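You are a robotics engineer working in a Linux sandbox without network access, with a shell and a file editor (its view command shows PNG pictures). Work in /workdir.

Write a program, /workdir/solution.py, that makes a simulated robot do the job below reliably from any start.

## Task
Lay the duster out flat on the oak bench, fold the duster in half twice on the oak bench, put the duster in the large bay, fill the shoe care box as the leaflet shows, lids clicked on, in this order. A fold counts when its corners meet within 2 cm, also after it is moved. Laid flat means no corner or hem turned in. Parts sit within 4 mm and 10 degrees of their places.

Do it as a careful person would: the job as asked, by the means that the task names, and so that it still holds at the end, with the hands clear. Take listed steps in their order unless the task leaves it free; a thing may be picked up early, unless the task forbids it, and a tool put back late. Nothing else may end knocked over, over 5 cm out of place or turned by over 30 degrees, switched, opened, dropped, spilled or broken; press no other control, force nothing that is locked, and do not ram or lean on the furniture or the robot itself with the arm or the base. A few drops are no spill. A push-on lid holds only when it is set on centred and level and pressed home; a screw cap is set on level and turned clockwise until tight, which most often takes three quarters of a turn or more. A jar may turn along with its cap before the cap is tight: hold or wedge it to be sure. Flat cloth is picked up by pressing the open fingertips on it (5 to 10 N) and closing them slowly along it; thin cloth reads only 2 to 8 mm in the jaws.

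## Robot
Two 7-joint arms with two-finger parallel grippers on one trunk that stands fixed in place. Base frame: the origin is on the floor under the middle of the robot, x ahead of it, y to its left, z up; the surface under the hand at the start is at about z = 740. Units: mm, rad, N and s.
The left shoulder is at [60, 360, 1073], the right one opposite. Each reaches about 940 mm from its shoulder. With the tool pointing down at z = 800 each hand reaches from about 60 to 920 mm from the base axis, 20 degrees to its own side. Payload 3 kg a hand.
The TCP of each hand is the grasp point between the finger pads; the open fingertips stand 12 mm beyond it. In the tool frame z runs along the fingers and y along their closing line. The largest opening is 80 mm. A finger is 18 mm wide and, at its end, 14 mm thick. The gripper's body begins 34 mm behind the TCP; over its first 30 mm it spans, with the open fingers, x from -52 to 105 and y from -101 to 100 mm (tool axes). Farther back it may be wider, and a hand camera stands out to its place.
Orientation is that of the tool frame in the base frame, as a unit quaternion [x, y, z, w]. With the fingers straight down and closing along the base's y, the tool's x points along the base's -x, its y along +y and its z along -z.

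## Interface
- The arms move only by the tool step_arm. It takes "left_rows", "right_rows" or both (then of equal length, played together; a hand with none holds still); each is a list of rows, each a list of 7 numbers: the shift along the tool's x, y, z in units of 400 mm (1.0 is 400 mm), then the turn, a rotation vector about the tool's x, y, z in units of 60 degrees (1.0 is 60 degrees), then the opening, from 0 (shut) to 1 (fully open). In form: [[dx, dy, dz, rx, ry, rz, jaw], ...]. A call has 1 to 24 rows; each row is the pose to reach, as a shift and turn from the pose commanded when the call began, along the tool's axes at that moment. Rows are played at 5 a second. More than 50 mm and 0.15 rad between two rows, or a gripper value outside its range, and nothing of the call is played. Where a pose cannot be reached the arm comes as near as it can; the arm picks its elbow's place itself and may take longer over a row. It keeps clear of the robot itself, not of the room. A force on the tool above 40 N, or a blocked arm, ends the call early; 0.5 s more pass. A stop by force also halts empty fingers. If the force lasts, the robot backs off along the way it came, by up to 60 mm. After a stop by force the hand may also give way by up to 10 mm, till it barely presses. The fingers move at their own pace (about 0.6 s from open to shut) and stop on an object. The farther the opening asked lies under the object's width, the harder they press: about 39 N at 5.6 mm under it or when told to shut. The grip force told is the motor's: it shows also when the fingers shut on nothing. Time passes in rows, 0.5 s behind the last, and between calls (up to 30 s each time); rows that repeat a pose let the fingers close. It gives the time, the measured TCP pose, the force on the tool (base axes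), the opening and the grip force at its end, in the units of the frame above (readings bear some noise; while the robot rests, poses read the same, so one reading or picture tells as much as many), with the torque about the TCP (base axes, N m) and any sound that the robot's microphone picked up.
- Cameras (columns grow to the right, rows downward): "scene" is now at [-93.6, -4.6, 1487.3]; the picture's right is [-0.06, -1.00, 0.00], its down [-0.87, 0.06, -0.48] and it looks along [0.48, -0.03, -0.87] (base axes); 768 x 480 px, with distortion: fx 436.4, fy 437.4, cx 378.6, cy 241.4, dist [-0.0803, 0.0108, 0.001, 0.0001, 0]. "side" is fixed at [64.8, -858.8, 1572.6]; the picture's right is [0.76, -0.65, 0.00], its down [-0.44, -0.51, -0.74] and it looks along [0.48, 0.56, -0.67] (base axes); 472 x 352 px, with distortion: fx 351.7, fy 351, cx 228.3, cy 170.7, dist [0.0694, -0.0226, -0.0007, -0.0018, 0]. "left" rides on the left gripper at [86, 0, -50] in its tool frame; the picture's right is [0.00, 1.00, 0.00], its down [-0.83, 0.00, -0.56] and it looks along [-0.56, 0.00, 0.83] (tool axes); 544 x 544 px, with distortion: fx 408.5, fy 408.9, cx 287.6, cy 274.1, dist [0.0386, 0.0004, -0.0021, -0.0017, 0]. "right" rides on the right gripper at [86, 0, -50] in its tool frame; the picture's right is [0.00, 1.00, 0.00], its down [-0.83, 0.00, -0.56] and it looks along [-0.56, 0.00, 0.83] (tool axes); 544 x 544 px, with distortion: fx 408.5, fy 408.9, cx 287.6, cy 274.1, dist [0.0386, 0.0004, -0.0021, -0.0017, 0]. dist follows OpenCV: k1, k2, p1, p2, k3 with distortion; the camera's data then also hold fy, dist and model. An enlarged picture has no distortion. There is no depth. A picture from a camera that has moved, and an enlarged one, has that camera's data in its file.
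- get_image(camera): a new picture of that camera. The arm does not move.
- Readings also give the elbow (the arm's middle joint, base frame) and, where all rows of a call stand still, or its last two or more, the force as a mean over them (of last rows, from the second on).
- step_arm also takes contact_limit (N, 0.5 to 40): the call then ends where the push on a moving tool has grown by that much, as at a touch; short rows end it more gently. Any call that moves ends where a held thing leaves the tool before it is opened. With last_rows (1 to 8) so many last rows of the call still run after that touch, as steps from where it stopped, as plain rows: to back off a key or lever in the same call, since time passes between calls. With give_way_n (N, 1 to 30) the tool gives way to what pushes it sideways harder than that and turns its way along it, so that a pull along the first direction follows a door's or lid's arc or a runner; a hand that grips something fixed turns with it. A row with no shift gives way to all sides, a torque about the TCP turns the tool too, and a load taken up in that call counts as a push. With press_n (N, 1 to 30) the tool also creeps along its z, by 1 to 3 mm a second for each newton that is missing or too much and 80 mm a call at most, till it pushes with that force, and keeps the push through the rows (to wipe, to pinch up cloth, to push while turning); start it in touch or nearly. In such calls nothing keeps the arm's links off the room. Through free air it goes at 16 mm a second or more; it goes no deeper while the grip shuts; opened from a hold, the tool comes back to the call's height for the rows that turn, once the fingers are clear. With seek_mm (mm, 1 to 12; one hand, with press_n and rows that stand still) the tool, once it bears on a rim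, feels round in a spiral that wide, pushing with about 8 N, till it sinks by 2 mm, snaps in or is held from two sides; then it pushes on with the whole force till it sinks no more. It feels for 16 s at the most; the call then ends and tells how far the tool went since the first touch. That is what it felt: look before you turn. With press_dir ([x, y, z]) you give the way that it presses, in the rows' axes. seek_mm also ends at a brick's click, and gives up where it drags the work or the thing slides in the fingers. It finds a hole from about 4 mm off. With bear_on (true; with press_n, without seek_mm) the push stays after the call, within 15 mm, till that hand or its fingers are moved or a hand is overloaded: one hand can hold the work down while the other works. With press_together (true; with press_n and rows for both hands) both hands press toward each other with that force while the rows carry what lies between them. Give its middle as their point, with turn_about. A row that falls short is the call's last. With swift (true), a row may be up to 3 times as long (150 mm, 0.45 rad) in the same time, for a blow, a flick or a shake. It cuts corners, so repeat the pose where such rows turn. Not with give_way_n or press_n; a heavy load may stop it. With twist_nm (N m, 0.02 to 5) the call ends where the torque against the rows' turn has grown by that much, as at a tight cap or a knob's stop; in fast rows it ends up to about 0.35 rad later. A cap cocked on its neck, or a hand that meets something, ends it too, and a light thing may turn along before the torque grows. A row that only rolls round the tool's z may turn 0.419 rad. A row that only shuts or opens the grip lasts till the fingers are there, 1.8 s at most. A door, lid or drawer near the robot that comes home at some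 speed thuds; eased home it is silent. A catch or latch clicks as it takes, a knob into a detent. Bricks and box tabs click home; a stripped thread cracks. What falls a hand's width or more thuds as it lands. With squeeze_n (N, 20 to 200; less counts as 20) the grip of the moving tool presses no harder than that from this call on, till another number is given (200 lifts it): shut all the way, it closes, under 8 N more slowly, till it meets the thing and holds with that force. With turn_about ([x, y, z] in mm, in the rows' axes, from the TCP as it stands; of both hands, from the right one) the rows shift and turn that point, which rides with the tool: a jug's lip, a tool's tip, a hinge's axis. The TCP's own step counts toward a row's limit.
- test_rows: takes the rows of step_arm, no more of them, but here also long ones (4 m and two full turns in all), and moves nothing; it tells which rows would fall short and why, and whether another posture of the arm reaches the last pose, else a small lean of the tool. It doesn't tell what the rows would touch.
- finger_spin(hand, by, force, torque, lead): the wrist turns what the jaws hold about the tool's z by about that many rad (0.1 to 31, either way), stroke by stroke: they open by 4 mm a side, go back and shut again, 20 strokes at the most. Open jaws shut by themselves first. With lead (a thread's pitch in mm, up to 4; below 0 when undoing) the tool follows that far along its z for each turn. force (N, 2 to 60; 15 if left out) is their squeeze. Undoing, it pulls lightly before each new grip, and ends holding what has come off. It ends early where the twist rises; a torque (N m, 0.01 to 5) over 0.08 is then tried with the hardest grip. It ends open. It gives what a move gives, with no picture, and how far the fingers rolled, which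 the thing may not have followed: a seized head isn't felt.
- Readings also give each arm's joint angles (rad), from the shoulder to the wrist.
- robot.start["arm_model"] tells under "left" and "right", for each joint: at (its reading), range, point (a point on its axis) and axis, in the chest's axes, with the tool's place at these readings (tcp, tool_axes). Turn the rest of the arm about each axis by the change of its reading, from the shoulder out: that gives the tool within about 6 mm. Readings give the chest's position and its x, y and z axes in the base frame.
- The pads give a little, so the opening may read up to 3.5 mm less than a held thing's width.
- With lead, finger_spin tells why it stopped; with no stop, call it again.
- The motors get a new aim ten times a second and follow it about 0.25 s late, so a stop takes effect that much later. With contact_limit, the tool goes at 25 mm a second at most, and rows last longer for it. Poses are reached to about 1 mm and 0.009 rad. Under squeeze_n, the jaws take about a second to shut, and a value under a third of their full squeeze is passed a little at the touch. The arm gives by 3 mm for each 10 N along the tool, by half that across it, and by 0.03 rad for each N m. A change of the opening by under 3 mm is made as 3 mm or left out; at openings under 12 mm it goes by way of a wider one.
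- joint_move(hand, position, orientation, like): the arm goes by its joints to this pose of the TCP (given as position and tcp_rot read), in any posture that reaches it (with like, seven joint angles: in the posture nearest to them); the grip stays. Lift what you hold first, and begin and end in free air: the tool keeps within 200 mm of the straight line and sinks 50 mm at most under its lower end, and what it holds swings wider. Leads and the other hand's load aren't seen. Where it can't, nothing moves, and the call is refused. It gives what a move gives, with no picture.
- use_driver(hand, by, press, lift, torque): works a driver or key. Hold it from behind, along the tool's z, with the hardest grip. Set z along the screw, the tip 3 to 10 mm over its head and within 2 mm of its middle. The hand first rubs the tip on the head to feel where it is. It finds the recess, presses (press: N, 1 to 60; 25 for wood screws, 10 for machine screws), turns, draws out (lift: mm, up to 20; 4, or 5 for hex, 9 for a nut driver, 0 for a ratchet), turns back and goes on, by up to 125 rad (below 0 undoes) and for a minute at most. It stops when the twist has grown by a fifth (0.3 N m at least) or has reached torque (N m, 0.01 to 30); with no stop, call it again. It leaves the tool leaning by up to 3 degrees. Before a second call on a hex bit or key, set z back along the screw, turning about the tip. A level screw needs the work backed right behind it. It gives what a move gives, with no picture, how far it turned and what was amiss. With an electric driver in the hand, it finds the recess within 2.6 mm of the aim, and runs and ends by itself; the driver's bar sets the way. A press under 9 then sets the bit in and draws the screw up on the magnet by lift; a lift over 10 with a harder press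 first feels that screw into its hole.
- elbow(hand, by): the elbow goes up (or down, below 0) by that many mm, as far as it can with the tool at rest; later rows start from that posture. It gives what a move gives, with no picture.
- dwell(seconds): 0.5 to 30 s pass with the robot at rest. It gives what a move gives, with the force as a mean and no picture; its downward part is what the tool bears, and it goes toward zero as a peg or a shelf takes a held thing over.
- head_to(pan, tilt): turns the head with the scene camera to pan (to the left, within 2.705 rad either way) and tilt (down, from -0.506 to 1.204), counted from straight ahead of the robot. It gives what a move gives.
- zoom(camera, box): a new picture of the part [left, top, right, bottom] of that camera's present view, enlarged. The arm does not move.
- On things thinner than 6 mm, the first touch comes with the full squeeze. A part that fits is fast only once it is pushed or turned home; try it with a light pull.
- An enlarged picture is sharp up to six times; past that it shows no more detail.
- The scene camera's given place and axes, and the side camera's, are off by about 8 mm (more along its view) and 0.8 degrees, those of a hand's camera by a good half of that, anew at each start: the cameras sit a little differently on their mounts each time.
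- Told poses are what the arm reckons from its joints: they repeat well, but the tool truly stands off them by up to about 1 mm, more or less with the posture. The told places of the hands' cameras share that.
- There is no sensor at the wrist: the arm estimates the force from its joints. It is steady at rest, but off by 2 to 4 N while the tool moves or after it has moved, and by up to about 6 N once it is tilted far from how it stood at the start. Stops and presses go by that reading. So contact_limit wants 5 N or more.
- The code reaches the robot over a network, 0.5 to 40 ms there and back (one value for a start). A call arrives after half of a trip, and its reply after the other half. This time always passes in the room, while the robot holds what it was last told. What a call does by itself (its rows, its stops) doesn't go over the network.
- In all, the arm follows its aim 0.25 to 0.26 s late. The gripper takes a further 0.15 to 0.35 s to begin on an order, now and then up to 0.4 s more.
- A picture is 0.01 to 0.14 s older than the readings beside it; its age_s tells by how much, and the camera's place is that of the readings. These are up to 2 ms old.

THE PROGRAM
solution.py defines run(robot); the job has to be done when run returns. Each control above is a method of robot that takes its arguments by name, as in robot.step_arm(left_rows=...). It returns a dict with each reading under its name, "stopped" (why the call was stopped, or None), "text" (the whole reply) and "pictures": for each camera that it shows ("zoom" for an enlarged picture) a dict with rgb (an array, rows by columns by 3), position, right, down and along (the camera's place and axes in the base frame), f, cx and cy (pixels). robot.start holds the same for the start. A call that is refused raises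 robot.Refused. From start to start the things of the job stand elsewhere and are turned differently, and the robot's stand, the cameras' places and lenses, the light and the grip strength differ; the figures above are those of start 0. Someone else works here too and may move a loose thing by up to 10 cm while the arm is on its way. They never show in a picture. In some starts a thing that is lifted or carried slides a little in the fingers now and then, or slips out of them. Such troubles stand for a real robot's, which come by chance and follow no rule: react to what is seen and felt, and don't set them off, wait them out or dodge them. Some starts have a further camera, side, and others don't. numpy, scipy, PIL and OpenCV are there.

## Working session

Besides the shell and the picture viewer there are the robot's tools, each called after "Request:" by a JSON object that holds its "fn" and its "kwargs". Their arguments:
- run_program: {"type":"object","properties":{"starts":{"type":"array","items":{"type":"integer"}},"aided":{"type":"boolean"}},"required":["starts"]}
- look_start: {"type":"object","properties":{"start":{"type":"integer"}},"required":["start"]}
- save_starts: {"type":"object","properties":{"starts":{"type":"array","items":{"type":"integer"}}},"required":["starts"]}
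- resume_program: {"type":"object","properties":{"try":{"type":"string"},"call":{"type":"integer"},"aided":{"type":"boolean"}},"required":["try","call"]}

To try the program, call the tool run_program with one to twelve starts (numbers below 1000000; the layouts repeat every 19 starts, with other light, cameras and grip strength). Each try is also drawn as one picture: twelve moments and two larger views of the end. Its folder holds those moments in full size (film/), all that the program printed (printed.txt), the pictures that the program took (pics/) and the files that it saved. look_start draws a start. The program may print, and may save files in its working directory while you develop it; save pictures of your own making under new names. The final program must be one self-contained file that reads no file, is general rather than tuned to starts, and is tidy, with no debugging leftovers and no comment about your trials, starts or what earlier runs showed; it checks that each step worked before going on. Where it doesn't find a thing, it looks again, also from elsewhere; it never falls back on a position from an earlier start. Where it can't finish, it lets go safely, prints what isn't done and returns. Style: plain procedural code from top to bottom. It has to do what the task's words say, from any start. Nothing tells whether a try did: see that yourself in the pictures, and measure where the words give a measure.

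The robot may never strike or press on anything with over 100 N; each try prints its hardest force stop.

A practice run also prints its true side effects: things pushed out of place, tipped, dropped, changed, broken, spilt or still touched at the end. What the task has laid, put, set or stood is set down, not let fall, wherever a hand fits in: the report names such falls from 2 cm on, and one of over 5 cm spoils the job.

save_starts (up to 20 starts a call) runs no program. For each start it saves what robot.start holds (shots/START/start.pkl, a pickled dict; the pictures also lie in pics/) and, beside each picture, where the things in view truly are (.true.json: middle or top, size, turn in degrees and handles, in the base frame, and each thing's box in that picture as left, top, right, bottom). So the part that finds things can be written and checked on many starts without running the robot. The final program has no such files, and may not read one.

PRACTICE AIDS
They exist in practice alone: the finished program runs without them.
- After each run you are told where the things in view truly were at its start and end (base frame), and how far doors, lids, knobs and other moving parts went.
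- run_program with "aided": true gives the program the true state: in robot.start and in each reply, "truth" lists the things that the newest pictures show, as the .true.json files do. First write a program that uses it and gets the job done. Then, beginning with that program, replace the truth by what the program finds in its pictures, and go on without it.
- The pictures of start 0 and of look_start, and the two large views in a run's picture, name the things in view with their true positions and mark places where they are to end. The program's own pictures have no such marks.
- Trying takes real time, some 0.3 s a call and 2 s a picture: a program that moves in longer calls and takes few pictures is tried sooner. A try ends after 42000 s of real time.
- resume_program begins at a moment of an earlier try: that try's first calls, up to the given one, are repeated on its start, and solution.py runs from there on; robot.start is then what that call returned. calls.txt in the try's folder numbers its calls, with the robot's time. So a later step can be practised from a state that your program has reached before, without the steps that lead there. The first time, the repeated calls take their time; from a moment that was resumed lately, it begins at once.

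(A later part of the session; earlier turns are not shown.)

```bash
cd /workdir && cat src/d_work.py
```

```text
# ---------------------------------------------------------------- handling the duster

def has_cloth(hand):
    return now.jaw[hand] == 0 and opening(hand) > 0.6


def carry(ways, step=45.0):
    """A move with cloth in the hands."""
    go(ways, step)
    if any(not has_cloth(hand) or np.linalg.norm(position(hand) - way[-1][0]) > 15 for hand, way in ways.items()):
        raise Stuck('the duster slipped or caught')


def rolled(turn, way, degrees):
    """The rotation with the finger on the side of a bearing lowered."""
    return Rot.from_rotvec(np.radians(degrees) * unit(way + 90)) * turn


def drawn_back(p, turn):
    """The rotation, tipped so that the wrist stays clear of the trunk."""
    return Rot.from_rotvec([0, np.arcsin(np.clip((380 - p[0]) / 210, 0, 0.65)), 0]) * turn


def touch_down(grips, jaw, height):
    travel({hand: [(at(p, BENCH + 60), leaned(hand, p, turn), jaw)] for hand, (p, turn) in grips.items()})
    go({hand: [(at(p, BENCH + height), None, None)] for hand, (p, _) in grips.items()}, step=25)
    if any(position(hand)[2] > BENCH + height + 12 for hand in grips):
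        raise Stuck('something is in the way of the fingers')


def let_fall(hands, jaw, lift=100):
    """Opens the fingers on the bench and draws back."""
    play({hand: [(position(hand) - lift * t * now.turn[hand].apply(UP), now.turn[hand], jaw) for t in (0, 0, 0.2, 0.6, 1)]
          for hand in hands})


def leave_cloth():
    """Lowers what the hands still hold of the duster onto the bench and lets go."""
    for hand in filter(has_cloth, HANDS):
        p = position(hand)
        move(hand, [max(p[0], now.edge + 200), p[1], p[2]], now.turn[hand], step=25)
        move(hand, at(position(hand), BENCH + 30), facing(heading_of(hand)), step=25)
    let_fall(HANDS, 40)


def pinched(hands, least=0.6):
    """Whether all these hands have cloth of a thickness; if not, they let go again."""
    if any(now.reading[hand + '_gripper_force'] < 25 for hand in hands):
        stay(hands, 2, 0, squeeze_n=60)
    note('pinched', [(hand, position(hand), opening(hand)) for hand in hands])
    if all(least < opening(hand) < 14 for hand in hands):
        if rise(hands, 4) or all(map(has_cloth, hands)) and rise(hands, 4):
            return True
    let_fall(hands, 40)
    return False


def pinch(grips, jaw=40, height=16, press=7):
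    """Presses the open fingertips on the cloth and closes them along it."""
    touch_down(grips, jaw, height)
    play({hand: [(position(hand), now.turn[hand], wide) for wide in [jaw] * (height - 13) + [0]] for hand in grips},
         press_n=press, squeeze_n=60)
    return pinched(list(grips))


def work_place():
    """The middle of the far hem of a duster that is spread between the box and the tray."""
    right, left = placed(BOX_RIM[:, :3], now.box)[:, 1].max() + 165, now.tray[:, 1].min() - 190
    x = min(now.edge + 305, max(660, now.edge + 285), now.leaflet[0] - 100)
    return np.array([x, np.clip(40, right, left) if right < left else (right + left) / 2, BENCH])


def raised_tip(hand, first, tip):
    """A tip of the outline in a first picture, found again by a hand's camera and placed at its true height."""
    pic = picture(hand)
    note_keep(hand[0], pic)
    rims = [outline(pic, tip.at, 110), outline(pic, tip.at, 110, strict=True, glare=30)]
    best, least = tip, 12.0
    for other in [other for rim in rims if rim is not None for other in tips(rim)]:
        slopes = [(view['at'] - t.at) / (view['at'][2] - t.at[2]) for view, t in ((first, tip), (pic, other))]
        gap, closing = other.at - tip.at, slopes[0] - slopes[1]
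        height = np.clip(gap @ closing / (closing @ closing + 0.02), 0, 25)
        miss = np.linalg.norm(gap - height * closing)
        if miss < least and abs(wrap(other.inward - tip.inward)) < 40:
            other.at = other.at + height * slopes[1]
            other.inward += wrap(tip.inward - other.inward) / 2
            best, least = other, miss
    note_corner('tip %s %s' % (_fmt([least, best.inward, *best.hems]), _fmt([tip.flaw, tip.inward])), best.at)
    return best


def take_corner(hand, way, across):
    """Pinches the corner that sticks out farthest along a bearing: across its first hem, or else by its point."""
    for deeper in (0, 0, 2, 3):
        pic, rim = look_at_duster()
        found = [tip for tip in tips(rim) if floor_at(tip.at) == 0 and (tip.at - now.leaflet)[0] < -30]
        found = [tip for tip in found if tip.flaw < 6] or found
        if not found:
            break
        tip = max(found, key=lambda tip: tip.at @ unit(way) - 5 * tip.flaw)
        turn = leaned(hand, tip.at, facing(tip.inward + (-45 if across else 90)))
        travel({hand: [(at(tip.at, BENCH + 160), turn, 40)]})
        travel({hand: [(at(tip.at, BENCH + 105), None, None)]})
        tip = raised_tip(hand, pic, tip)
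        if across:
            heading = tip.hems[0] - 8
            if pinch({hand: (tip.at + 14 * unit(heading) + (11 + deeper) * unit(heading + 90), facing(heading))}):
                return
        elif pinch({hand: (tip.at + (11 + deeper) * unit(tip.inward), facing(tip.inward + 90))}):
            return
        park(hand)
    raise Stuck('no corner of the duster could be picked up')


def lay_out(headings):
    """Hangs the duster from two corners, pulls their hem taut and draws it over the bench's edge onto the bench."""
    far, y, _ = work_place()

    def held_at(x, half, z):
        return {hand: (p, drawn_back(p, facing(headings[hand])), None)
                for hand in HANDS for p in [np.array([x, y + SIDE[hand] * half, BENCH + z])]}

    x = now.edge + 130
    carry(together({hand: (position(hand) + 120 * UP, None, None) for hand in HANDS},
                   held_at(x, 92, 355), held_at(x, 107, 355)), 38)
    go(together(held_at(x, 146, 355)), step=10, contact_limit=7)
    half = apart(position('left'), position('right')) / 2 - 3
    note('span', 2 * half + 6)
    way = [(now.edge - 25, 355), (now.edge - 25, 245), (now.edge + 30, 160), (now.edge + 110, 90), (far - 60, 55), (far, 22)]
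    carry(together(*(held_at(x, half, z) for x, z in way)), 32)
    let_fall(HANDS, 36)
    now.duster = np.array([far - 135, y, BENCH])


def smooth_corner(hand, way):
    """Presses down the ridge that a hand has left beneath it in a hem which faces along a bearing."""
    p, out = at(position(hand), BENCH), unit(way)
    go({hand: [(p + 11 * out + z * UP, None, 0) for z in (50, 30)]})
    go({hand: [(p + 5 * out + 24 * UP, None, None), (p + out + 14 * UP, None, None)]}, step=4)
    stay([hand], 3, press_n=6)
    move(hand, p + 110 * UP, jaw=60)


def spread_duster():
    """Lays the duster out flat and gives its outline."""
    for _ in range(4):
        try:
            take_corner('left', -45, across=False)
            p = position('left')
            aside = [p[0] + 30, min(p[1] + 155, now.tray[:, 1].min() + 20), BENCH + 110]
            carry({'left': [(p + 70 * UP, None, None), (np.array(aside), facing(-70), None)]}, 35)
            note('aside', aside[1] - p[1])
            take_corner('right', -105, across=True)
            lay_out({'left': 68, 'right': 65})
            smooth_corner('right', -25)
        except Stuck as trouble:
            note('trouble', trouble)
            leave_cloth()
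        park(*HANDS)
        flat = folded_as(DUSTER, DUSTER, 2)
        if flat is not None:
            return flat
    raise Stuck('the duster does not lie flat')


def stroke_out(hand, other, p, way):
    """Strokes the curl that a grip at p has left in the hem flat toward a bearing, while the other hand pins both layers."""
    ahead, inward = unit(way), way - 90 * SIDE[hand]
    pin = p + 152 * unit(inward) - 55 * ahead
    ways = {other: [(at(position(other), BENCH + 65), None, None), (at(pin, BENCH + 65), facing(inward + 180, 10), 60)]}
    if apart(position(hand), p) > 60:
        ways[hand] = [(at(position(hand), BENCH + 65), None, None), (at(p - 2 * ahead, BENCH + 65), facing(inward), 36)]
    travel(ways)
    go({one: [(at(way[-1][0], BENCH + 19), None, None)] for one, way in ways.items()}, step=25)
    stay([other], 4, press_n=8, bear_on=True)
    note('pin', other, position(other)[2], force(other)[2])
    if has_cloth(hand):
        stay([hand], 2, 36)
    move(hand, at(p + 54 * ahead - 3 * unit(inward), BENCH + 18), step=10)
    stay([hand], 4, press_n=7)


def take_near_hem(flat):
    """Pinches the two near corners across their hem; gives the outline as it was and the bearing of the far hem."""
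    for deeper in (0, 1, 2):
        near_right, _, _, near_left = flat.corners
        way = bearing(near_left - near_right) - 90
        corners, inward = {'left': near_left, 'right': near_right}, {hand: way - 90 * SIDE[hand] for hand in HANDS}
        turns = {hand: facing(inward[hand], -(10 + 7 * deeper) * (apart(p, SHOULDER[hand]) < 300)) for hand, p in corners.items()}
        try:
            travel({hand: [(at(p + 25 * unit(way), BENCH + 140), turns[hand], 40)] for hand, p in corners.items()})
            corners = {hand: corner_seen(hand, p, (way, inward[hand])) for hand, p in corners.items()}
            if all(p is not None for p in corners.values()) and pinch(
                    {hand: (p + (12 + deeper) * unit(way) + 15 * unit(inward[hand]), turns[hand]) for hand, p in corners.items()}):
                return flat, way, bearing(corners['left'] - corners['right'])
        except Stuck as trouble:
            note('trouble', trouble)
            rise(HANDS, 60)
        park(*HANDS)
        flat = folded_as(DUSTER, DUSTER, 4) or flat
    raise Stuck("the duster's hem could not be picked up")


def fold_forward(flat):
    """Folds the near half onto the far one and gives the strip's outline."""
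    flat, way, near_hem = take_near_hem(flat)
    start, ahead = {hand: position(hand) for hand in HANDS}, unit(way)
    half = apart(*start.values()) / 2 + 1.5

    def arc(corners, shares):
        # A lower layer that has begun to swing round goes on doing so while the upper one comes down.
        middle, across = (corners['left'] + corners['right']) / 2, bearing(corners['left'] - corners['right'])
        swing = np.clip(across - near_hem, -2, 1)
        across += 0.8 * swing - 0.3
        note('swing', swing)
        ends = {hand: middle + (SIDE[hand] * half + 2.2 * swing - 2) * unit(across) - 28 * unit(across - 90) for hand in HANDS}
        return {hand: [(at(start[hand] * (1 - t) + end * t, BENCH + 15 + 6 * t + 105 * abs(np.sin(np.pi * t)) ** 0.9),
                        facing(way - 90 * SIDE[hand]) if t > 0.3 else None, None) for t in shares] for hand, end in ends.items()}

    # The pinch has drawn the whole duster nearer, so its far corners are looked at again on the way.
    corners = {'left': flat.corners[2] - 17 * ahead, 'right': flat.corners[1] - 17 * ahead}
    carry(arc(corners, np.arange(1, 14) / 16))
    seen = {hand: corner_seen(hand, p, (way + 180, way - 90 * SIDE[hand]), 3, 35) for hand, p in corners.items()}
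    shifts = {hand: p - corners[hand] for hand, p in seen.items() if p is not None and apart(p, corners[hand]) < 25}
    note('guess', shifts)
    carry(arc({hand: p + shifts.get(hand, sum(shifts.values())) for hand, p in corners.items()}, np.arange(14, 17) / 16))

    # The left hand keeps the top layer in place until the right one pins it.
    grips = {hand: position(hand) for hand in HANDS}
    stay(['right'], 3, 36)
    note_fold('open', 'left', grips['left']); note_fold('open', 'right', grips['right'])
    stroke_out('left', 'right', grips['left'], way)
    stroke_out('right', 'left', grips['right'], way)
    park(*HANDS)
    now.duster = now.duster + 55 * ahead
    strip = folded_as(DUSTER / 2 - 2, DUSTER, 5)
    if strip is None:
        raise Stuck('the first fold is not even')
    return strip


def slide_duster(shape, goal, heading, turn):
    """Slides and turns the folded duster on the bench under the right hand's fingertips."""
    travel({'right': [(at(shape.middle, BENCH + 110), facing(heading), 80)]})
    move('right', at(shape.middle, BENCH + 23), step=30)
    stay(['right'], 5, press_n=7)
    note('slide from', position('right')[2], force('right')[2], turn)
    p, rows = position('right'), min(20, int(max(abs(turn) / 6, apart(shape.middle, goal) / 18)) + 2)
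    play({'right': [(p + at(goal - shape.middle, 0) * t, facing(heading + turn * min(1, t / 0.85)), 80)
                    for t in np.linspace(0, 1, rows + 1)]}, press_n=7)
    rise(['right'], 70)
    park('right')
    now.duster = goal


def turn_strip(strip):
    """Turns the strip so that it points away from the robot, with its fold on the left, where both hands have room."""
    off, heading, goal = strip.yaw + 90, 175, work_place() - [125, 0, 0]
    for _ in range(4):
        slide_duster(strip, goal, heading, -off)
        strip = folded_as(DUSTER, DUSTER / 2 - 2, 5)
        if strip is None:
            raise Stuck('the first fold has come apart')
        off, heading, goal[1] = strip.yaw, strip.yaw + 90, max(goal[1], -75)
        if abs(off) < 8 and abs(strip.middle[0] - goal[0]) < 40 and abs(strip.middle[1] - goal[1]) < 15 + 25 * (goal[1] > -50):
            break
    return strip


def fold_middle(strip):
    """Lifts the strip by its middle, so that its halves hang together, and draws them over the bench's edge onto it."""
    note('M', 'true-est', (np.mean(true_things('duster')[0]['own_corners'], 0) - strip.middle)[0])
    way, width, v = strip.yaw, strip.sides[1::2].mean(), variant() % 2
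    half, pitch = 52.5, 10
    middle = strip.middle + (width / 2 - 19.5 - half) * unit(way - 90)
    touch_down({hand: (middle + half * unit(way + 90 * SIDE[hand]), facing(way - 90 * SIDE[hand], pitch)) for hand in HANDS}, 80, 19)

    # The fingers raise a tall pleat while they press, and shut on it only when they are off the bench.
    # The left hand goes first and lifts its pleat, so that both layers rise together under the right one.
    stay(HANDS, 6, press_n=8)
    note('pressing', [(position(hand)[2], force(hand)[2]) for hand in HANDS])
    play({hand: [(position(hand), now.turn[hand], jaw) for jaw in (80, 48)] for hand in HANDS}, press_n=8, squeeze_n=60)
    for hand, jaws, z in (('left', (48, 13), 28), ('right', (48, 48, 13), (28, 34)[v])):
        play({hand: [(position(hand), now.turn[hand], jaw) for jaw in jaws]}, press_n=8, squeeze_n=60)
        move(hand, at(position(hand), BENCH + z), None, max(13, opening(hand)))
        stay([hand], 3, 0, squeeze_n=60)
        if hand == 'left':
            move(hand, at(position(hand), BENCH + 60), step=12)
            note_keep('r', picture('right'))
    if not pinched(HANDS):
        raise Stuck("the duster's middle could not be picked up")
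    half = apart(position('left'), position('right')) / 2
    x, y, _ = (position('left') + position('right')) / 2

    def held_at(x, y, z, way=0.0, hands=HANDS):
        return {hand: (p, drawn_back(p, facing(way - 90 * SIDE[hand], pitch)), None)
                for hand in hands for p in [at([x, y, 0] + half * unit(way + 90 * SIDE[hand]), BENCH + z)]}

    lane = max(y, -75)
    carry(together(held_at(x, y, 90, way), held_at(x, y, 175, way), held_at(now.edge - 28, lane, 175)), 25)
    note_hand('right', 'hang'); note([opening(hand) for hand in HANDS])
    way = ((-28, 95), (0, 78), (60, 65), (140, 45), (170, 21))
    carry(together(*(held_at(now.edge + x, lane, z) for x, z in way)), 18)
    note_spread('right', 'landed')
    stay(HANDS, 2, 15)
    go({hand: [(position(hand) + [0, half + 4, 0], None, None)] for hand in HANDS}, step=14)
    stay(['right'], 2, 0, squeeze_n=60)
    note('regrip', opening('right'))
    go({'left': [(position('left') + [0, 60, 80], None, 80)]})
    park('left')
    now.duster = at(position('right') - [50, 0, 0], BENCH)
    let_fall(['right'], 30)
    park('right')
    return square_up(packet_seen(180))


def square_up(packet):
    """Draws the folded duster a little way by its fold, which pulls the slack out of its lowest layer."""
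    if take_by_fold(packet):
        p, turn = position('right'), facing(packet.yaw - 90)
        if variant() // 2 % 2:
            way = [(at(p, BENCH + z), turn, None) for z in (90, 175)]
            way += [(q, drawn_back(q, facing(90)), None) for x, z in ((-28, 175), (-28, 95), (0, 78), (60, 65), (160, 45), (220, 22))
                    for q in [np.array([now.edge + x, p[1], BENCH + z])]]
        else:
            way = [(at(p - s * unit(packet.yaw), BENCH + z), turn, None) for s, z in ((10, 50), (40, 78), (80, 72), (110, 48), (135, 22))]
        go({'right': way}, 22)
        note_spread('right', 'squared'); note('held', opening('right'))
        now.duster = at(position('right') - [60, 0, 0], BENCH)
        let_fall(['right'], 30)
        park('right')
    return packet_seen(180)


def fold_twice(flat):
    """Folds the flat duster in four and gives its outline; after a mishap it is laid out flat again."""
    for _ in range(0):
        try:
            return fold_middle(turn_strip(fold_forward(flat)))
        except Stuck as trouble:
            note('trouble', trouble)
            leave_cloth()
            park(*HANDS)
            flat = spread_duster()
    return fold_middle(turn_strip(fold_forward(flat)))


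def packet_seen(yaw):
    packet = folded_as(DUSTER / 2, DUSTER / 2 + 2, 8, yaw)
    if packet is None:
        raise Stuck('the duster does not lie folded in four')
    return packet


def beside_bay(packet, distance):
    """Slides the folded duster to a distance from the bay's middle, its fold toward it; gives its outline there."""
    for _ in range(4):
        bay, yaw = placed(BAY, now.box)[0], now.box[3] + 90
        way = next((way for way in yaw + np.arange(20) if (bay + distance * unit(way))[0] + 76 * np.abs(unit(way)).sum()
                    < now.leaflet[0] - 12), yaw + 20)
        if apart(packet.middle, bay + distance * unit(way)) < 14 and abs(way - packet.yaw) < 7:
            break
        slide_duster(packet, bay + distance * unit(way), 25 - (way - packet.yaw) / 2, way - packet.yaw)
        packet = packet_seen(way)
    return packet


def take_by_fold(packet):
    """Pinches the crest of the second fold: the inner finger stays on the cloth while the outer one comes to it."""
    crest, way = (packet.corners[0] + packet.corners[3]) / 2, packet.yaw
    for inner, deeper in ((20, None), (None, 0), (None, 3), (None, 6)):
        travel({'right': [(at(crest, BENCH + 120), facing(way - 90), 30)]})
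        pic = picture('right')
        note_keep('r', pic)
        rim = outline(pic, crest, 110, 8, strict=True)
        line = None if rim is None else hem(rim, crest, way + 90, -45, 45, 30)
        if line is None:
            break
        note('spine', crossing(line, (crest, unit(way))) - crest, bearing(line[1]) - way - 90)
        crest = crossing(line, (crest, unit(way)))
        turn = rolled(facing(way - 90), way + 180, 3.5)
        if inner:
            steps = np.linspace(inner + 8, 13, 4)
            touch_down({'right': (crest + (inner - steps[0] / 2) * unit(way), turn)}, steps[0], 18.5)
            p = position('right')
            note('on crest', p[2], force('right')[2])
            rows = [(p + (steps[0] - shift) / 2 * unit(way), now.turn['right'], jaw)
                    for shift, jaw in zip(np.repeat(steps, 2)[1:], np.repeat(steps, 2)[2:])]
            play({'right': rows + [(p + (steps[0] - 6) / 2 * unit(way), now.turn['right'], 13)]}, squeeze_n=60)
        else:
            touch_down({'right': (crest + (8 + deeper) * unit(way), turn)}, 30 + 2 * deeper, 20 - deeper * 0.7)
        stay(['right'], 2, 0, squeeze_n=60)
        if pinched(['right'], 0.6):
            note_hand('right', 'crest')
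            return True
    park('right')
    return False


def draw_into_bay(packet):
    """Draws the folded duster, held by its fold, over the wall of the large bay and lays it inside."""
    def over_bay(y, z, share):
        way = now.box[3] + 90 + share * (packet.yaw - now.box[3] - 90)
        return at(placed(BAY, now.box)[0] + y * unit(way), BENCH + z), facing(way - 90), None

    go({'right': [(at(position('right') - 10 * unit(packet.yaw), BENCH + 50), facing(packet.yaw - 90), None),
                  over_bay(105, 75, 1)]}, 22)
    note('WALLS', spot_bay(close_up(now.box, 260)), now.box)
    if has_cloth('right') and place_seen(picture('right'), now.box) is None:
        box, score = spot_bay(close_up(now.box, 260))
        now.box = box if score > 0.28 and apart(box, now.box) > 10 else now.box
        note('box moved', box, score)
    if has_cloth('right'):
        go({'right': [over_bay(*point) for point in ((104, 75, 1), (50, 75, 1), (5, 57, 0.7), (-46, 41, 0.3), (-66, 29, 0))]}, 22)
    note('drawn', opening('right'), from_box(position('right')) - BAY)
    let_fall(['right'], 30)
    park('right')


def stow_duster(packet):
    """Puts the folded duster in the large bay."""
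    for _ in range(4):
        packet = beside_bay(packet, 222)
        if take_by_fold(packet):
            draw_into_bay(packet)
            _dev.yaw = now.box[3] + 90
            find_box()
            if duster_in_bay():
                return
        packet = packet_seen(packet.yaw)
    raise Stuck('the duster does not go into the bay')
```

```bash
cd /workdir && cp -r src dev/src_084 && cat src/a_core.py src/b_see.py
```

```text
"""Folds the duster, lays it in the shoe care box and fills the box as its leaflet shows.

Lengths are in mm in the robot's base frame, angles in degrees. A thing's pose is (x, y, z, yaw).
A hand's heading is the way it faces: its camera is behind, and its fingers close across that way.
"""
from itertools import combinations
from types import SimpleNamespace

import cv2
import numpy as np
from scipy import ndimage
from scipy.optimize import least_squares
from scipy.spatial.transform import Rotation as Rot

BENCH = 740.0
HANDS = ('left', 'right')
SIDE = {'left': 1, 'right': -1}
SHOULDER = {'left': np.array([60.0, 360.0, 1073.0]), 'right': np.array([60.0, -360.0, 1073.0])}
DOWN = Rot.from_quat([0, 1, 0, 0])
UP = np.array([0.0, 0.0, 1.0])
COLOURS = ('black', 'brown', 'cream')

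now = SimpleNamespace()  # the robot, its last readings and what has been found so far


class Stuck(Exception):
    """A step that could not be done."""


# ---------------------------------------------------------------- geometry

def unit(degrees):
    return np.array([np.cos(np.radians(degrees)), np.sin(np.radians(degrees)), 0.0])


def bearing(v):
    return float(np.degrees(np.arctan2(v[1], v[0])))


def wrap(degrees, centre=0.0, span=360.0):
    return (degrees - centre + span / 2) % span - span / 2 + centre


def at(p, z):
    return np.array([p[0], p[1], z], float)


def apart(p, q):
    """Distance as seen from above."""
    return float(np.hypot(p[0] - q[0], p[1] - q[1]))


def facing(heading, pitch=0.0):
    """Tool pointing down; a positive pitch swings the fingers forward."""
    return Rot.from_euler('ZY', [heading, -pitch], degrees=True) * DOWN


def placed(points, poses, shift=1):
    """Points of a thing's own frame in the base frame, for one pose or many."""
    poses = np.asarray(poses, float)[..., None, :]
    c, s = np.cos(np.radians(poses[..., 3])), np.sin(np.radians(poses[..., 3]))
    x, y, z = np.atleast_2d(np.asarray(points, float)).T
    return np.stack([c * x - s * y, s * x + c * y, z + 0 * c], -1) + shift * poses[..., :3]


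def grid(pose, reach, steps):
    axes = [c + np.arange(-round(r / s), round(r / s) + 1) * s for c, r, s in zip(pose, reach, steps)]
    return np.stack(np.meshgrid(*axes, indexing='ij'), -1)


# ---------------------------------------------------------------- moving

def position(hand):
    return np.array(now.reading[hand + '_position'], float)


def rotation(hand):
    return Rot.from_quat(now.reading[hand + '_tcp_rot'])


def opening(hand):
    return now.reading[hand + '_opening']


def force(hand):
    return np.array(now.reading[hand + '_contact_force'], float)


def split(hand, turn):
    """A tool's rotation as its lean and its heading, the heading counted within the wrist's range."""
    turn = turn * DOWN.inv()
    x, y, z, w = turn.as_quat()
    heading = np.radians(wrap(np.degrees(2 * np.arctan2(z, w)), -50 * SIDE[hand]))
    return np.r_[(turn * Rot.from_rotvec(-heading * UP)).as_rotvec()[:2], heading]


def heading_of(hand):
    return float(np.degrees(split(hand, now.turn[hand])[2]))


def joined(v):
    return Rot.from_rotvec([v[0], v[1], 0]) * Rot.from_rotvec(v[2] * UP) * DOWN


def play(paths, **options):
    """Plays each hand's list of (position, rotation, opening); tells whether all of it was played."""
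    for i in range(0, len(next(iter(paths.values()))), 24):
        rows = {}
        for hand, path in paths.items():
            back = now.turn[hand].inv()
            rows[hand + '_rows'] = [
                [*(back.apply(p - position(hand)) / 400).tolist(),
                 *((back * turn).as_rotvec() / np.radians(60)).tolist(), float(np.clip(jaw / 80, 0, 1))]
                for p, turn, jaw in path[i:i + 24]]
        now.reading = now.robot.step_arm(**rows, **options)
        whole = not now.reading['stopped'] and 'out of reach' not in now.reading['text']
        for hand, path in paths.items():
            p, turn, now.jaw[hand] = path[i:i + 24][-1]
            astray = (rotation(hand).inv() * turn).magnitude() > (0.06 if 'press_n' in options else 0.02)
            now.turn[hand] = turn if whole and not astray else rotation(hand)
            if (astray or np.linalg.norm(position(hand) - p) > 6) and not options: note('  miss', hand, position(hand) - p, (rotation(hand).inv() * turn).magnitude())
        if not whole:
            return False
    return True


def go(ways, step=45.0, **options):
    """Takes hands together through waypoints (position, rotation, opening); None keeps what was before."""
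    paths = {hand: [] for hand in ways}
    last = {hand: (position(hand), now.turn[hand], now.jaw[hand]) for hand in ways}
    for stage in zip(*ways.values()):
        goal = {hand: tuple(old if new is None else new for old, new in zip(last[hand], point))
                for hand, point in zip(ways, stage)}
        begin, end = ({hand: np.r_[pose[hand][0], split(hand, pose[hand][1])] for hand in ways} for pose in (last, goal))
        rows = 1 + int(max(max(np.linalg.norm(d[:3]) / step, np.linalg.norm(d[3:]) / 0.14)
                           for d in (end[hand] - begin[hand] for hand in ways)))
        for hand in ways:
            paths[hand] += [(v[:3], joined(v[3:]), goal[hand][2]) for v in np.linspace(begin[hand], end[hand], rows + 1)[1:]]
        last = goal
    return play(paths, **options)


def together(*stages):
    """Stages, each with a waypoint for every hand, as the hands' ways."""
    return {hand: [stage[hand] for stage in stages] for hand in stages[0]}


def move(hand, p=None, turn=None, jaw=None, **options):
    return go({hand: [(p, turn, jaw)]}, **options)


def stay(hands, rows, jaw=None, **options):
    """Keeps hands where they are for some rows."""
    return play({hand: [(position(hand), now.turn[hand], now.jaw[hand] if jaw is None else jaw)] * rows
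                 for hand in hands}, **options)


def rise(hands, by, jaw=None):
    return go({hand: [(position(hand) + by * UP, None, jaw)] for hand in hands})


def untwist(hand, p=None, turn=None):
    """Takes an arm to a pose, or leaves its hand where it is, in the posture with the elbow on top."""
    p, turn = position(hand) if p is None else p, now.turn[hand] if turn is None else turn
    like = [0, 0, 0, 2.2, 0, 1, float(split(hand, turn)[2])]
    try:
        now.reading = now.robot.joint_move(hand=hand, position=np.asarray(p, float).tolist(),
                                           orientation=turn.as_quat().tolist(), like=like)
    except now.robot.Refused as refusal:
        note('refused', refusal)
        return False
    now.turn[hand] = turn if (rotation(hand).inv() * turn).magnitude() < 0.02 else rotation(hand)
    note('untwisted', hand, now.reading[hand + '_joint angles'])
    return True


def arrives(hand, p, turn, jaw):
    """Moves a hand and tells whether it has got to the pose, or nearly."""
    return move(hand, p, turn, jaw) or np.linalg.norm(position(hand) - p) < 15 and (rotation(hand).inv() * turn).magnitude() < 0.05


def travel(ways, step=45.0):
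    """A move through free air that has to arrive; an arm that falls short goes on alone."""
    if go(ways, step):
        return
    if now.reading['stopped'] and 'left the tool' not in now.reading['text']:
        raise Stuck('a hand ran into something')
    for hand, way in ways.items():
        p, turn, jaw = (next((point[i] for point in way[::-1] if point[i] is not None), None) for i in range(3))
        p, turn = position(hand) if p is None else p, now.turn[hand] if turn is None else turn
        if not arrives(hand, p, turn, jaw) and not (untwist(hand) and arrives(hand, p, turn, jaw)):
            raise Stuck('the %s hand does not get where it should' % hand)


def leaned(hand, p, turn):
    """The rotation, tipped as far as the arm needs it to reach a place far from its shoulder."""
    way = at(np.subtract(p, SHOULDER[hand]), 0)
    out = np.arcsin(np.clip((np.linalg.norm(way) - 784) / 200, 0, 0.5))
    return Rot.from_rotvec(np.cross(way, UP) / np.linalg.norm(way) * out) * turn


def park(*hands):
    """Lifts hands and draws them aside, out of the head camera's view of the bench."""
    travel({hand: [(at(position(hand), max(position(hand)[2], BENCH + 150)), None, None),
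                   ([520, 380 * SIDE[hand], BENCH + 340], facing(0), None)] for hand in hands})
    for hand in hands:
        if abs(now.reading[hand + '_joint angles'][2]) > 0.3:
            untwist(hand)


# ---------------------------------------------------------------- pictures and edge models

def aligned(pic, mount):
    """A picture with its camera's place corrected by a shift and a turn along the camera's own axes."""
    axes = np.array([pic['right'], pic['down'], pic['along']], float).T
    return dict(pic, at=pic['position'] + axes @ mount[:3], axes=axes @ Rot.from_rotvec(mount[3:]).as_matrix())


def picture(camera):
    return aligned(now.robot.get_image(camera=camera)['pictures'][camera], now.mount[camera])


def close_up(centre, radius):
    """The head camera's enlarged view of a round patch of the bench."""
    height, width = now.view['rgb'].shape[:2]
    uv = project(now.view, np.vstack([ring(radius, BENCH + z, *centre[:2])[:, :3] for z in (0, 60)]))
    size = np.array([width, height])
    half = size * min(0.5, (np.ptp(uv, axis=0) / size).max() / 2)
    middle = np.clip((uv.min(0) + uv.max(0)) / 2, half, size - half)
    reply = now.robot.zoom(camera='scene', box=np.r_[middle - half, middle + half].tolist())
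    return aligned(reply['pictures']['zoom'], now.mount['scene'])


def views(centre, radius):
    """Pictures of a patch of the bench: from the head, again with the free hands aside, then from one of them."""
    yield close_up(centre, radius)
    free = [hand for hand in HANDS if now.jaw[hand] > 0]
    park(*free)
    yield close_up(centre, 1.4 * radius)
    hand = min(free, key=lambda hand: apart(SHOULDER[hand], centre))
    way, back = bearing(centre[:3] - SHOULDER[hand]), np.clip(apart(centre, SHOULDER[hand]) - 620, 0, 210)
    travel({hand: [(at(centre[:3] - back * unit(way), BENCH + 330), facing(way, back / 7 - 25), None)]})
    pic = picture(hand)
    park(hand)
    yield pic


def project(pic, points):
    c = (np.asarray(points) - pic['at']) @ pic['axes']
    depth = np.maximum(c[..., 2], 1.0)
    x, y = np.clip(c[..., 0] / depth, -1.5, 1.5), np.clip(c[..., 1] / depth, -1.5, 1.5)
    if 'dist' in pic:
        k1, k2, p1, p2, k3 = pic['dist']
        r2 = x * x + y * y
        k = 1 + r2 * (k1 + r2 * (k2 + r2 * k3))
        x, y = x * k + 2 * p1 * x * y + p2 * (r2 + 2 * x * x), y * k + p1 * (r2 + 2 * y * y) + 2 * p2 * x * y
    return np.stack([pic['f'] * x + pic['cx'], pic.get('fy', pic['f']) * y + pic['cy']], -1)


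def sample(image, uv):
    uv = np.asarray(uv, np.float32)
    flat = uv.reshape(-1, 2)
    values = cv2.remap(image, np.pad(flat, ((0, -len(flat) % 1024), (0, 0))).reshape(-1, 1024, 2), None,
                       cv2.INTER_LINEAR)
    return values.reshape(-1, *image.shape[2:])[:len(flat)].reshape(uv.shape[:-1] + image.shape[2:])


def tones(rgb):
    """Brightness, redness and yellowness on a log scale."""
    red, green, blue = np.moveaxis(np.log(rgb.astype(np.float32) + 8), -1, 0)
    return np.stack([green, red - green, green - blue], -1)


def tones_at(pic, points):
    """The tones at points in the room, counted from those of the oak in the same picture."""
    if 'oak' not in pic:
        t = tones(pic['rgb'][::3, ::3]).reshape(-1, 3)
        oak = ((t > [4.2, 0.02, 0.08]) & (t < [5.5, 0.36, 0.42])).all(1)
        pic['oak'] = np.median(t[oak] if oak.any() else t, axis=0)
    return tones(sample(pic['rgb'], project(pic, points))) - pic['oak']


def plane(x0, x1, y0, y1, z, step):
    """Points of a level plane, in rows of equal x."""
    return np.stack(np.meshgrid(np.arange(x0, x1, step), np.arange(y0, y1, step), [z], indexing='ij'), -1)[:, :, 0]


def in_view(pic, points, margin=0):
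    uv = project(pic, points)
    return ((uv >= margin) & (uv < np.array(pic['rgb'].shape[1::-1]) - 1 - margin)).all(-1)


def pixels_per_mm(pic, p):
    return pic['f'] / np.linalg.norm(np.asarray(p)[:3] - pic['at'])


def edge_field(pic, blur):
    """Squared colour gradients of a picture: their mean over all directions, and how they vary with it."""
    blur = round(blur, 1)
    if blur not in pic:
        image = cv2.GaussianBlur(np.log(pic['rgb'].astype(np.float32) + 25), (0, 0), blur)
        gx, gy = (cv2.Sobel(image, -1, i, 1 - i, ksize=1) * blur for i in (1, 0))
        pic[blur] = np.dstack([v.mean(2) / 2 for v in (gx * gx + gy * gy, gx * gx - gy * gy, 2 * gx * gy)])
    return pic[blur]


def ring(radius, z, x=0.0, y=0.0, n=32):
    """A model's round edge: rows of a point and the edge's direction there."""
    a = np.arange(n) * 2 * np.pi / n
    return np.stack([x + radius * np.cos(a), y + radius * np.sin(a), z + 0 * a, -np.sin(a), np.cos(a), 0 * a], 1)


def stroke(p, q, n):
    """A model's straight edge."""
    p, way = np.array(p, float), np.subtract(q, p)
    return np.array([[*(p + way * (i + 0.5) / n), *(way / np.linalg.norm(way))] for i in range(n)])


def frame(x0, x1, y0, y1, z, n):
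    corners = [(x0, y0, z), (x1, y0, z), (x1, y1, z), (x0, y1, z)]
    return np.vstack([stroke(corners[i - 1], corners[i], n) for i in range(4)])


def edge_strength(pic, model, poses, blur):
    """The picture's gradient across and along the model's edges, at each point and for each pose."""
    points = placed(model[:, :3], poses)
    uv = project(pic, points)
    tu, tv = np.moveaxis(project(pic, points + placed(model[:, 3:], poses, 0)) - uv, -1, 0)
    mean, straight, slanted = np.moveaxis(sample(edge_field(pic, blur), uv), -1, 0)
    along = (straight * (tu * tu - tv * tv) + 2 * slanted * tu * tv) / (tu * tu + tv * tv + 1e-9)
    return np.sqrt(np.maximum(mean - along, 0)), np.sqrt(np.maximum(mean + along, 0))


def agreement(pic, model, poses, blur):
    """For each pose, about the share of the model's edges that the picture shows."""
    flat = np.reshape(poses, (-1, 4))
    scores = []
    for some in np.array_split(flat, len(flat) * len(model) // 100000 + 1):
        across, along = edge_strength(pic, model, some, blur)
        scores.append(((across - along) / (across + along + 0.03)).mean(-1))
    return np.concatenate(scores).reshape(np.shape(poses)[:-1])


def fit(pic, model, pose, reach):
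    """The model's best pose within reach of a guess, and its agreement."""
    k = pixels_per_mm(pic, pose)
    steps = np.array([1, 1, 1.5, 57 / np.hypot(model[:, 0], model[:, 1]).max()]) * max(1.0, 1 / k)
    poses = grid(pose, reach, steps).reshape(-1, 4)
    pose = poses[agreement(pic, model, poses, max(1.0, 0.6 * k)).argmax()]
    for _ in range(4):
        poses = grid(pose, steps * np.sign(reach), steps / 2).reshape(-1, 4)
        pose = poses[np.sqrt(edge_strength(pic, model, poses, max(1.0, 0.3 * k))[0]).mean(-1).argmax()]
        steps = steps / 2
    return pose, float(agreement(pic, model, pose, max(1.0, 0.4 * k)))
```

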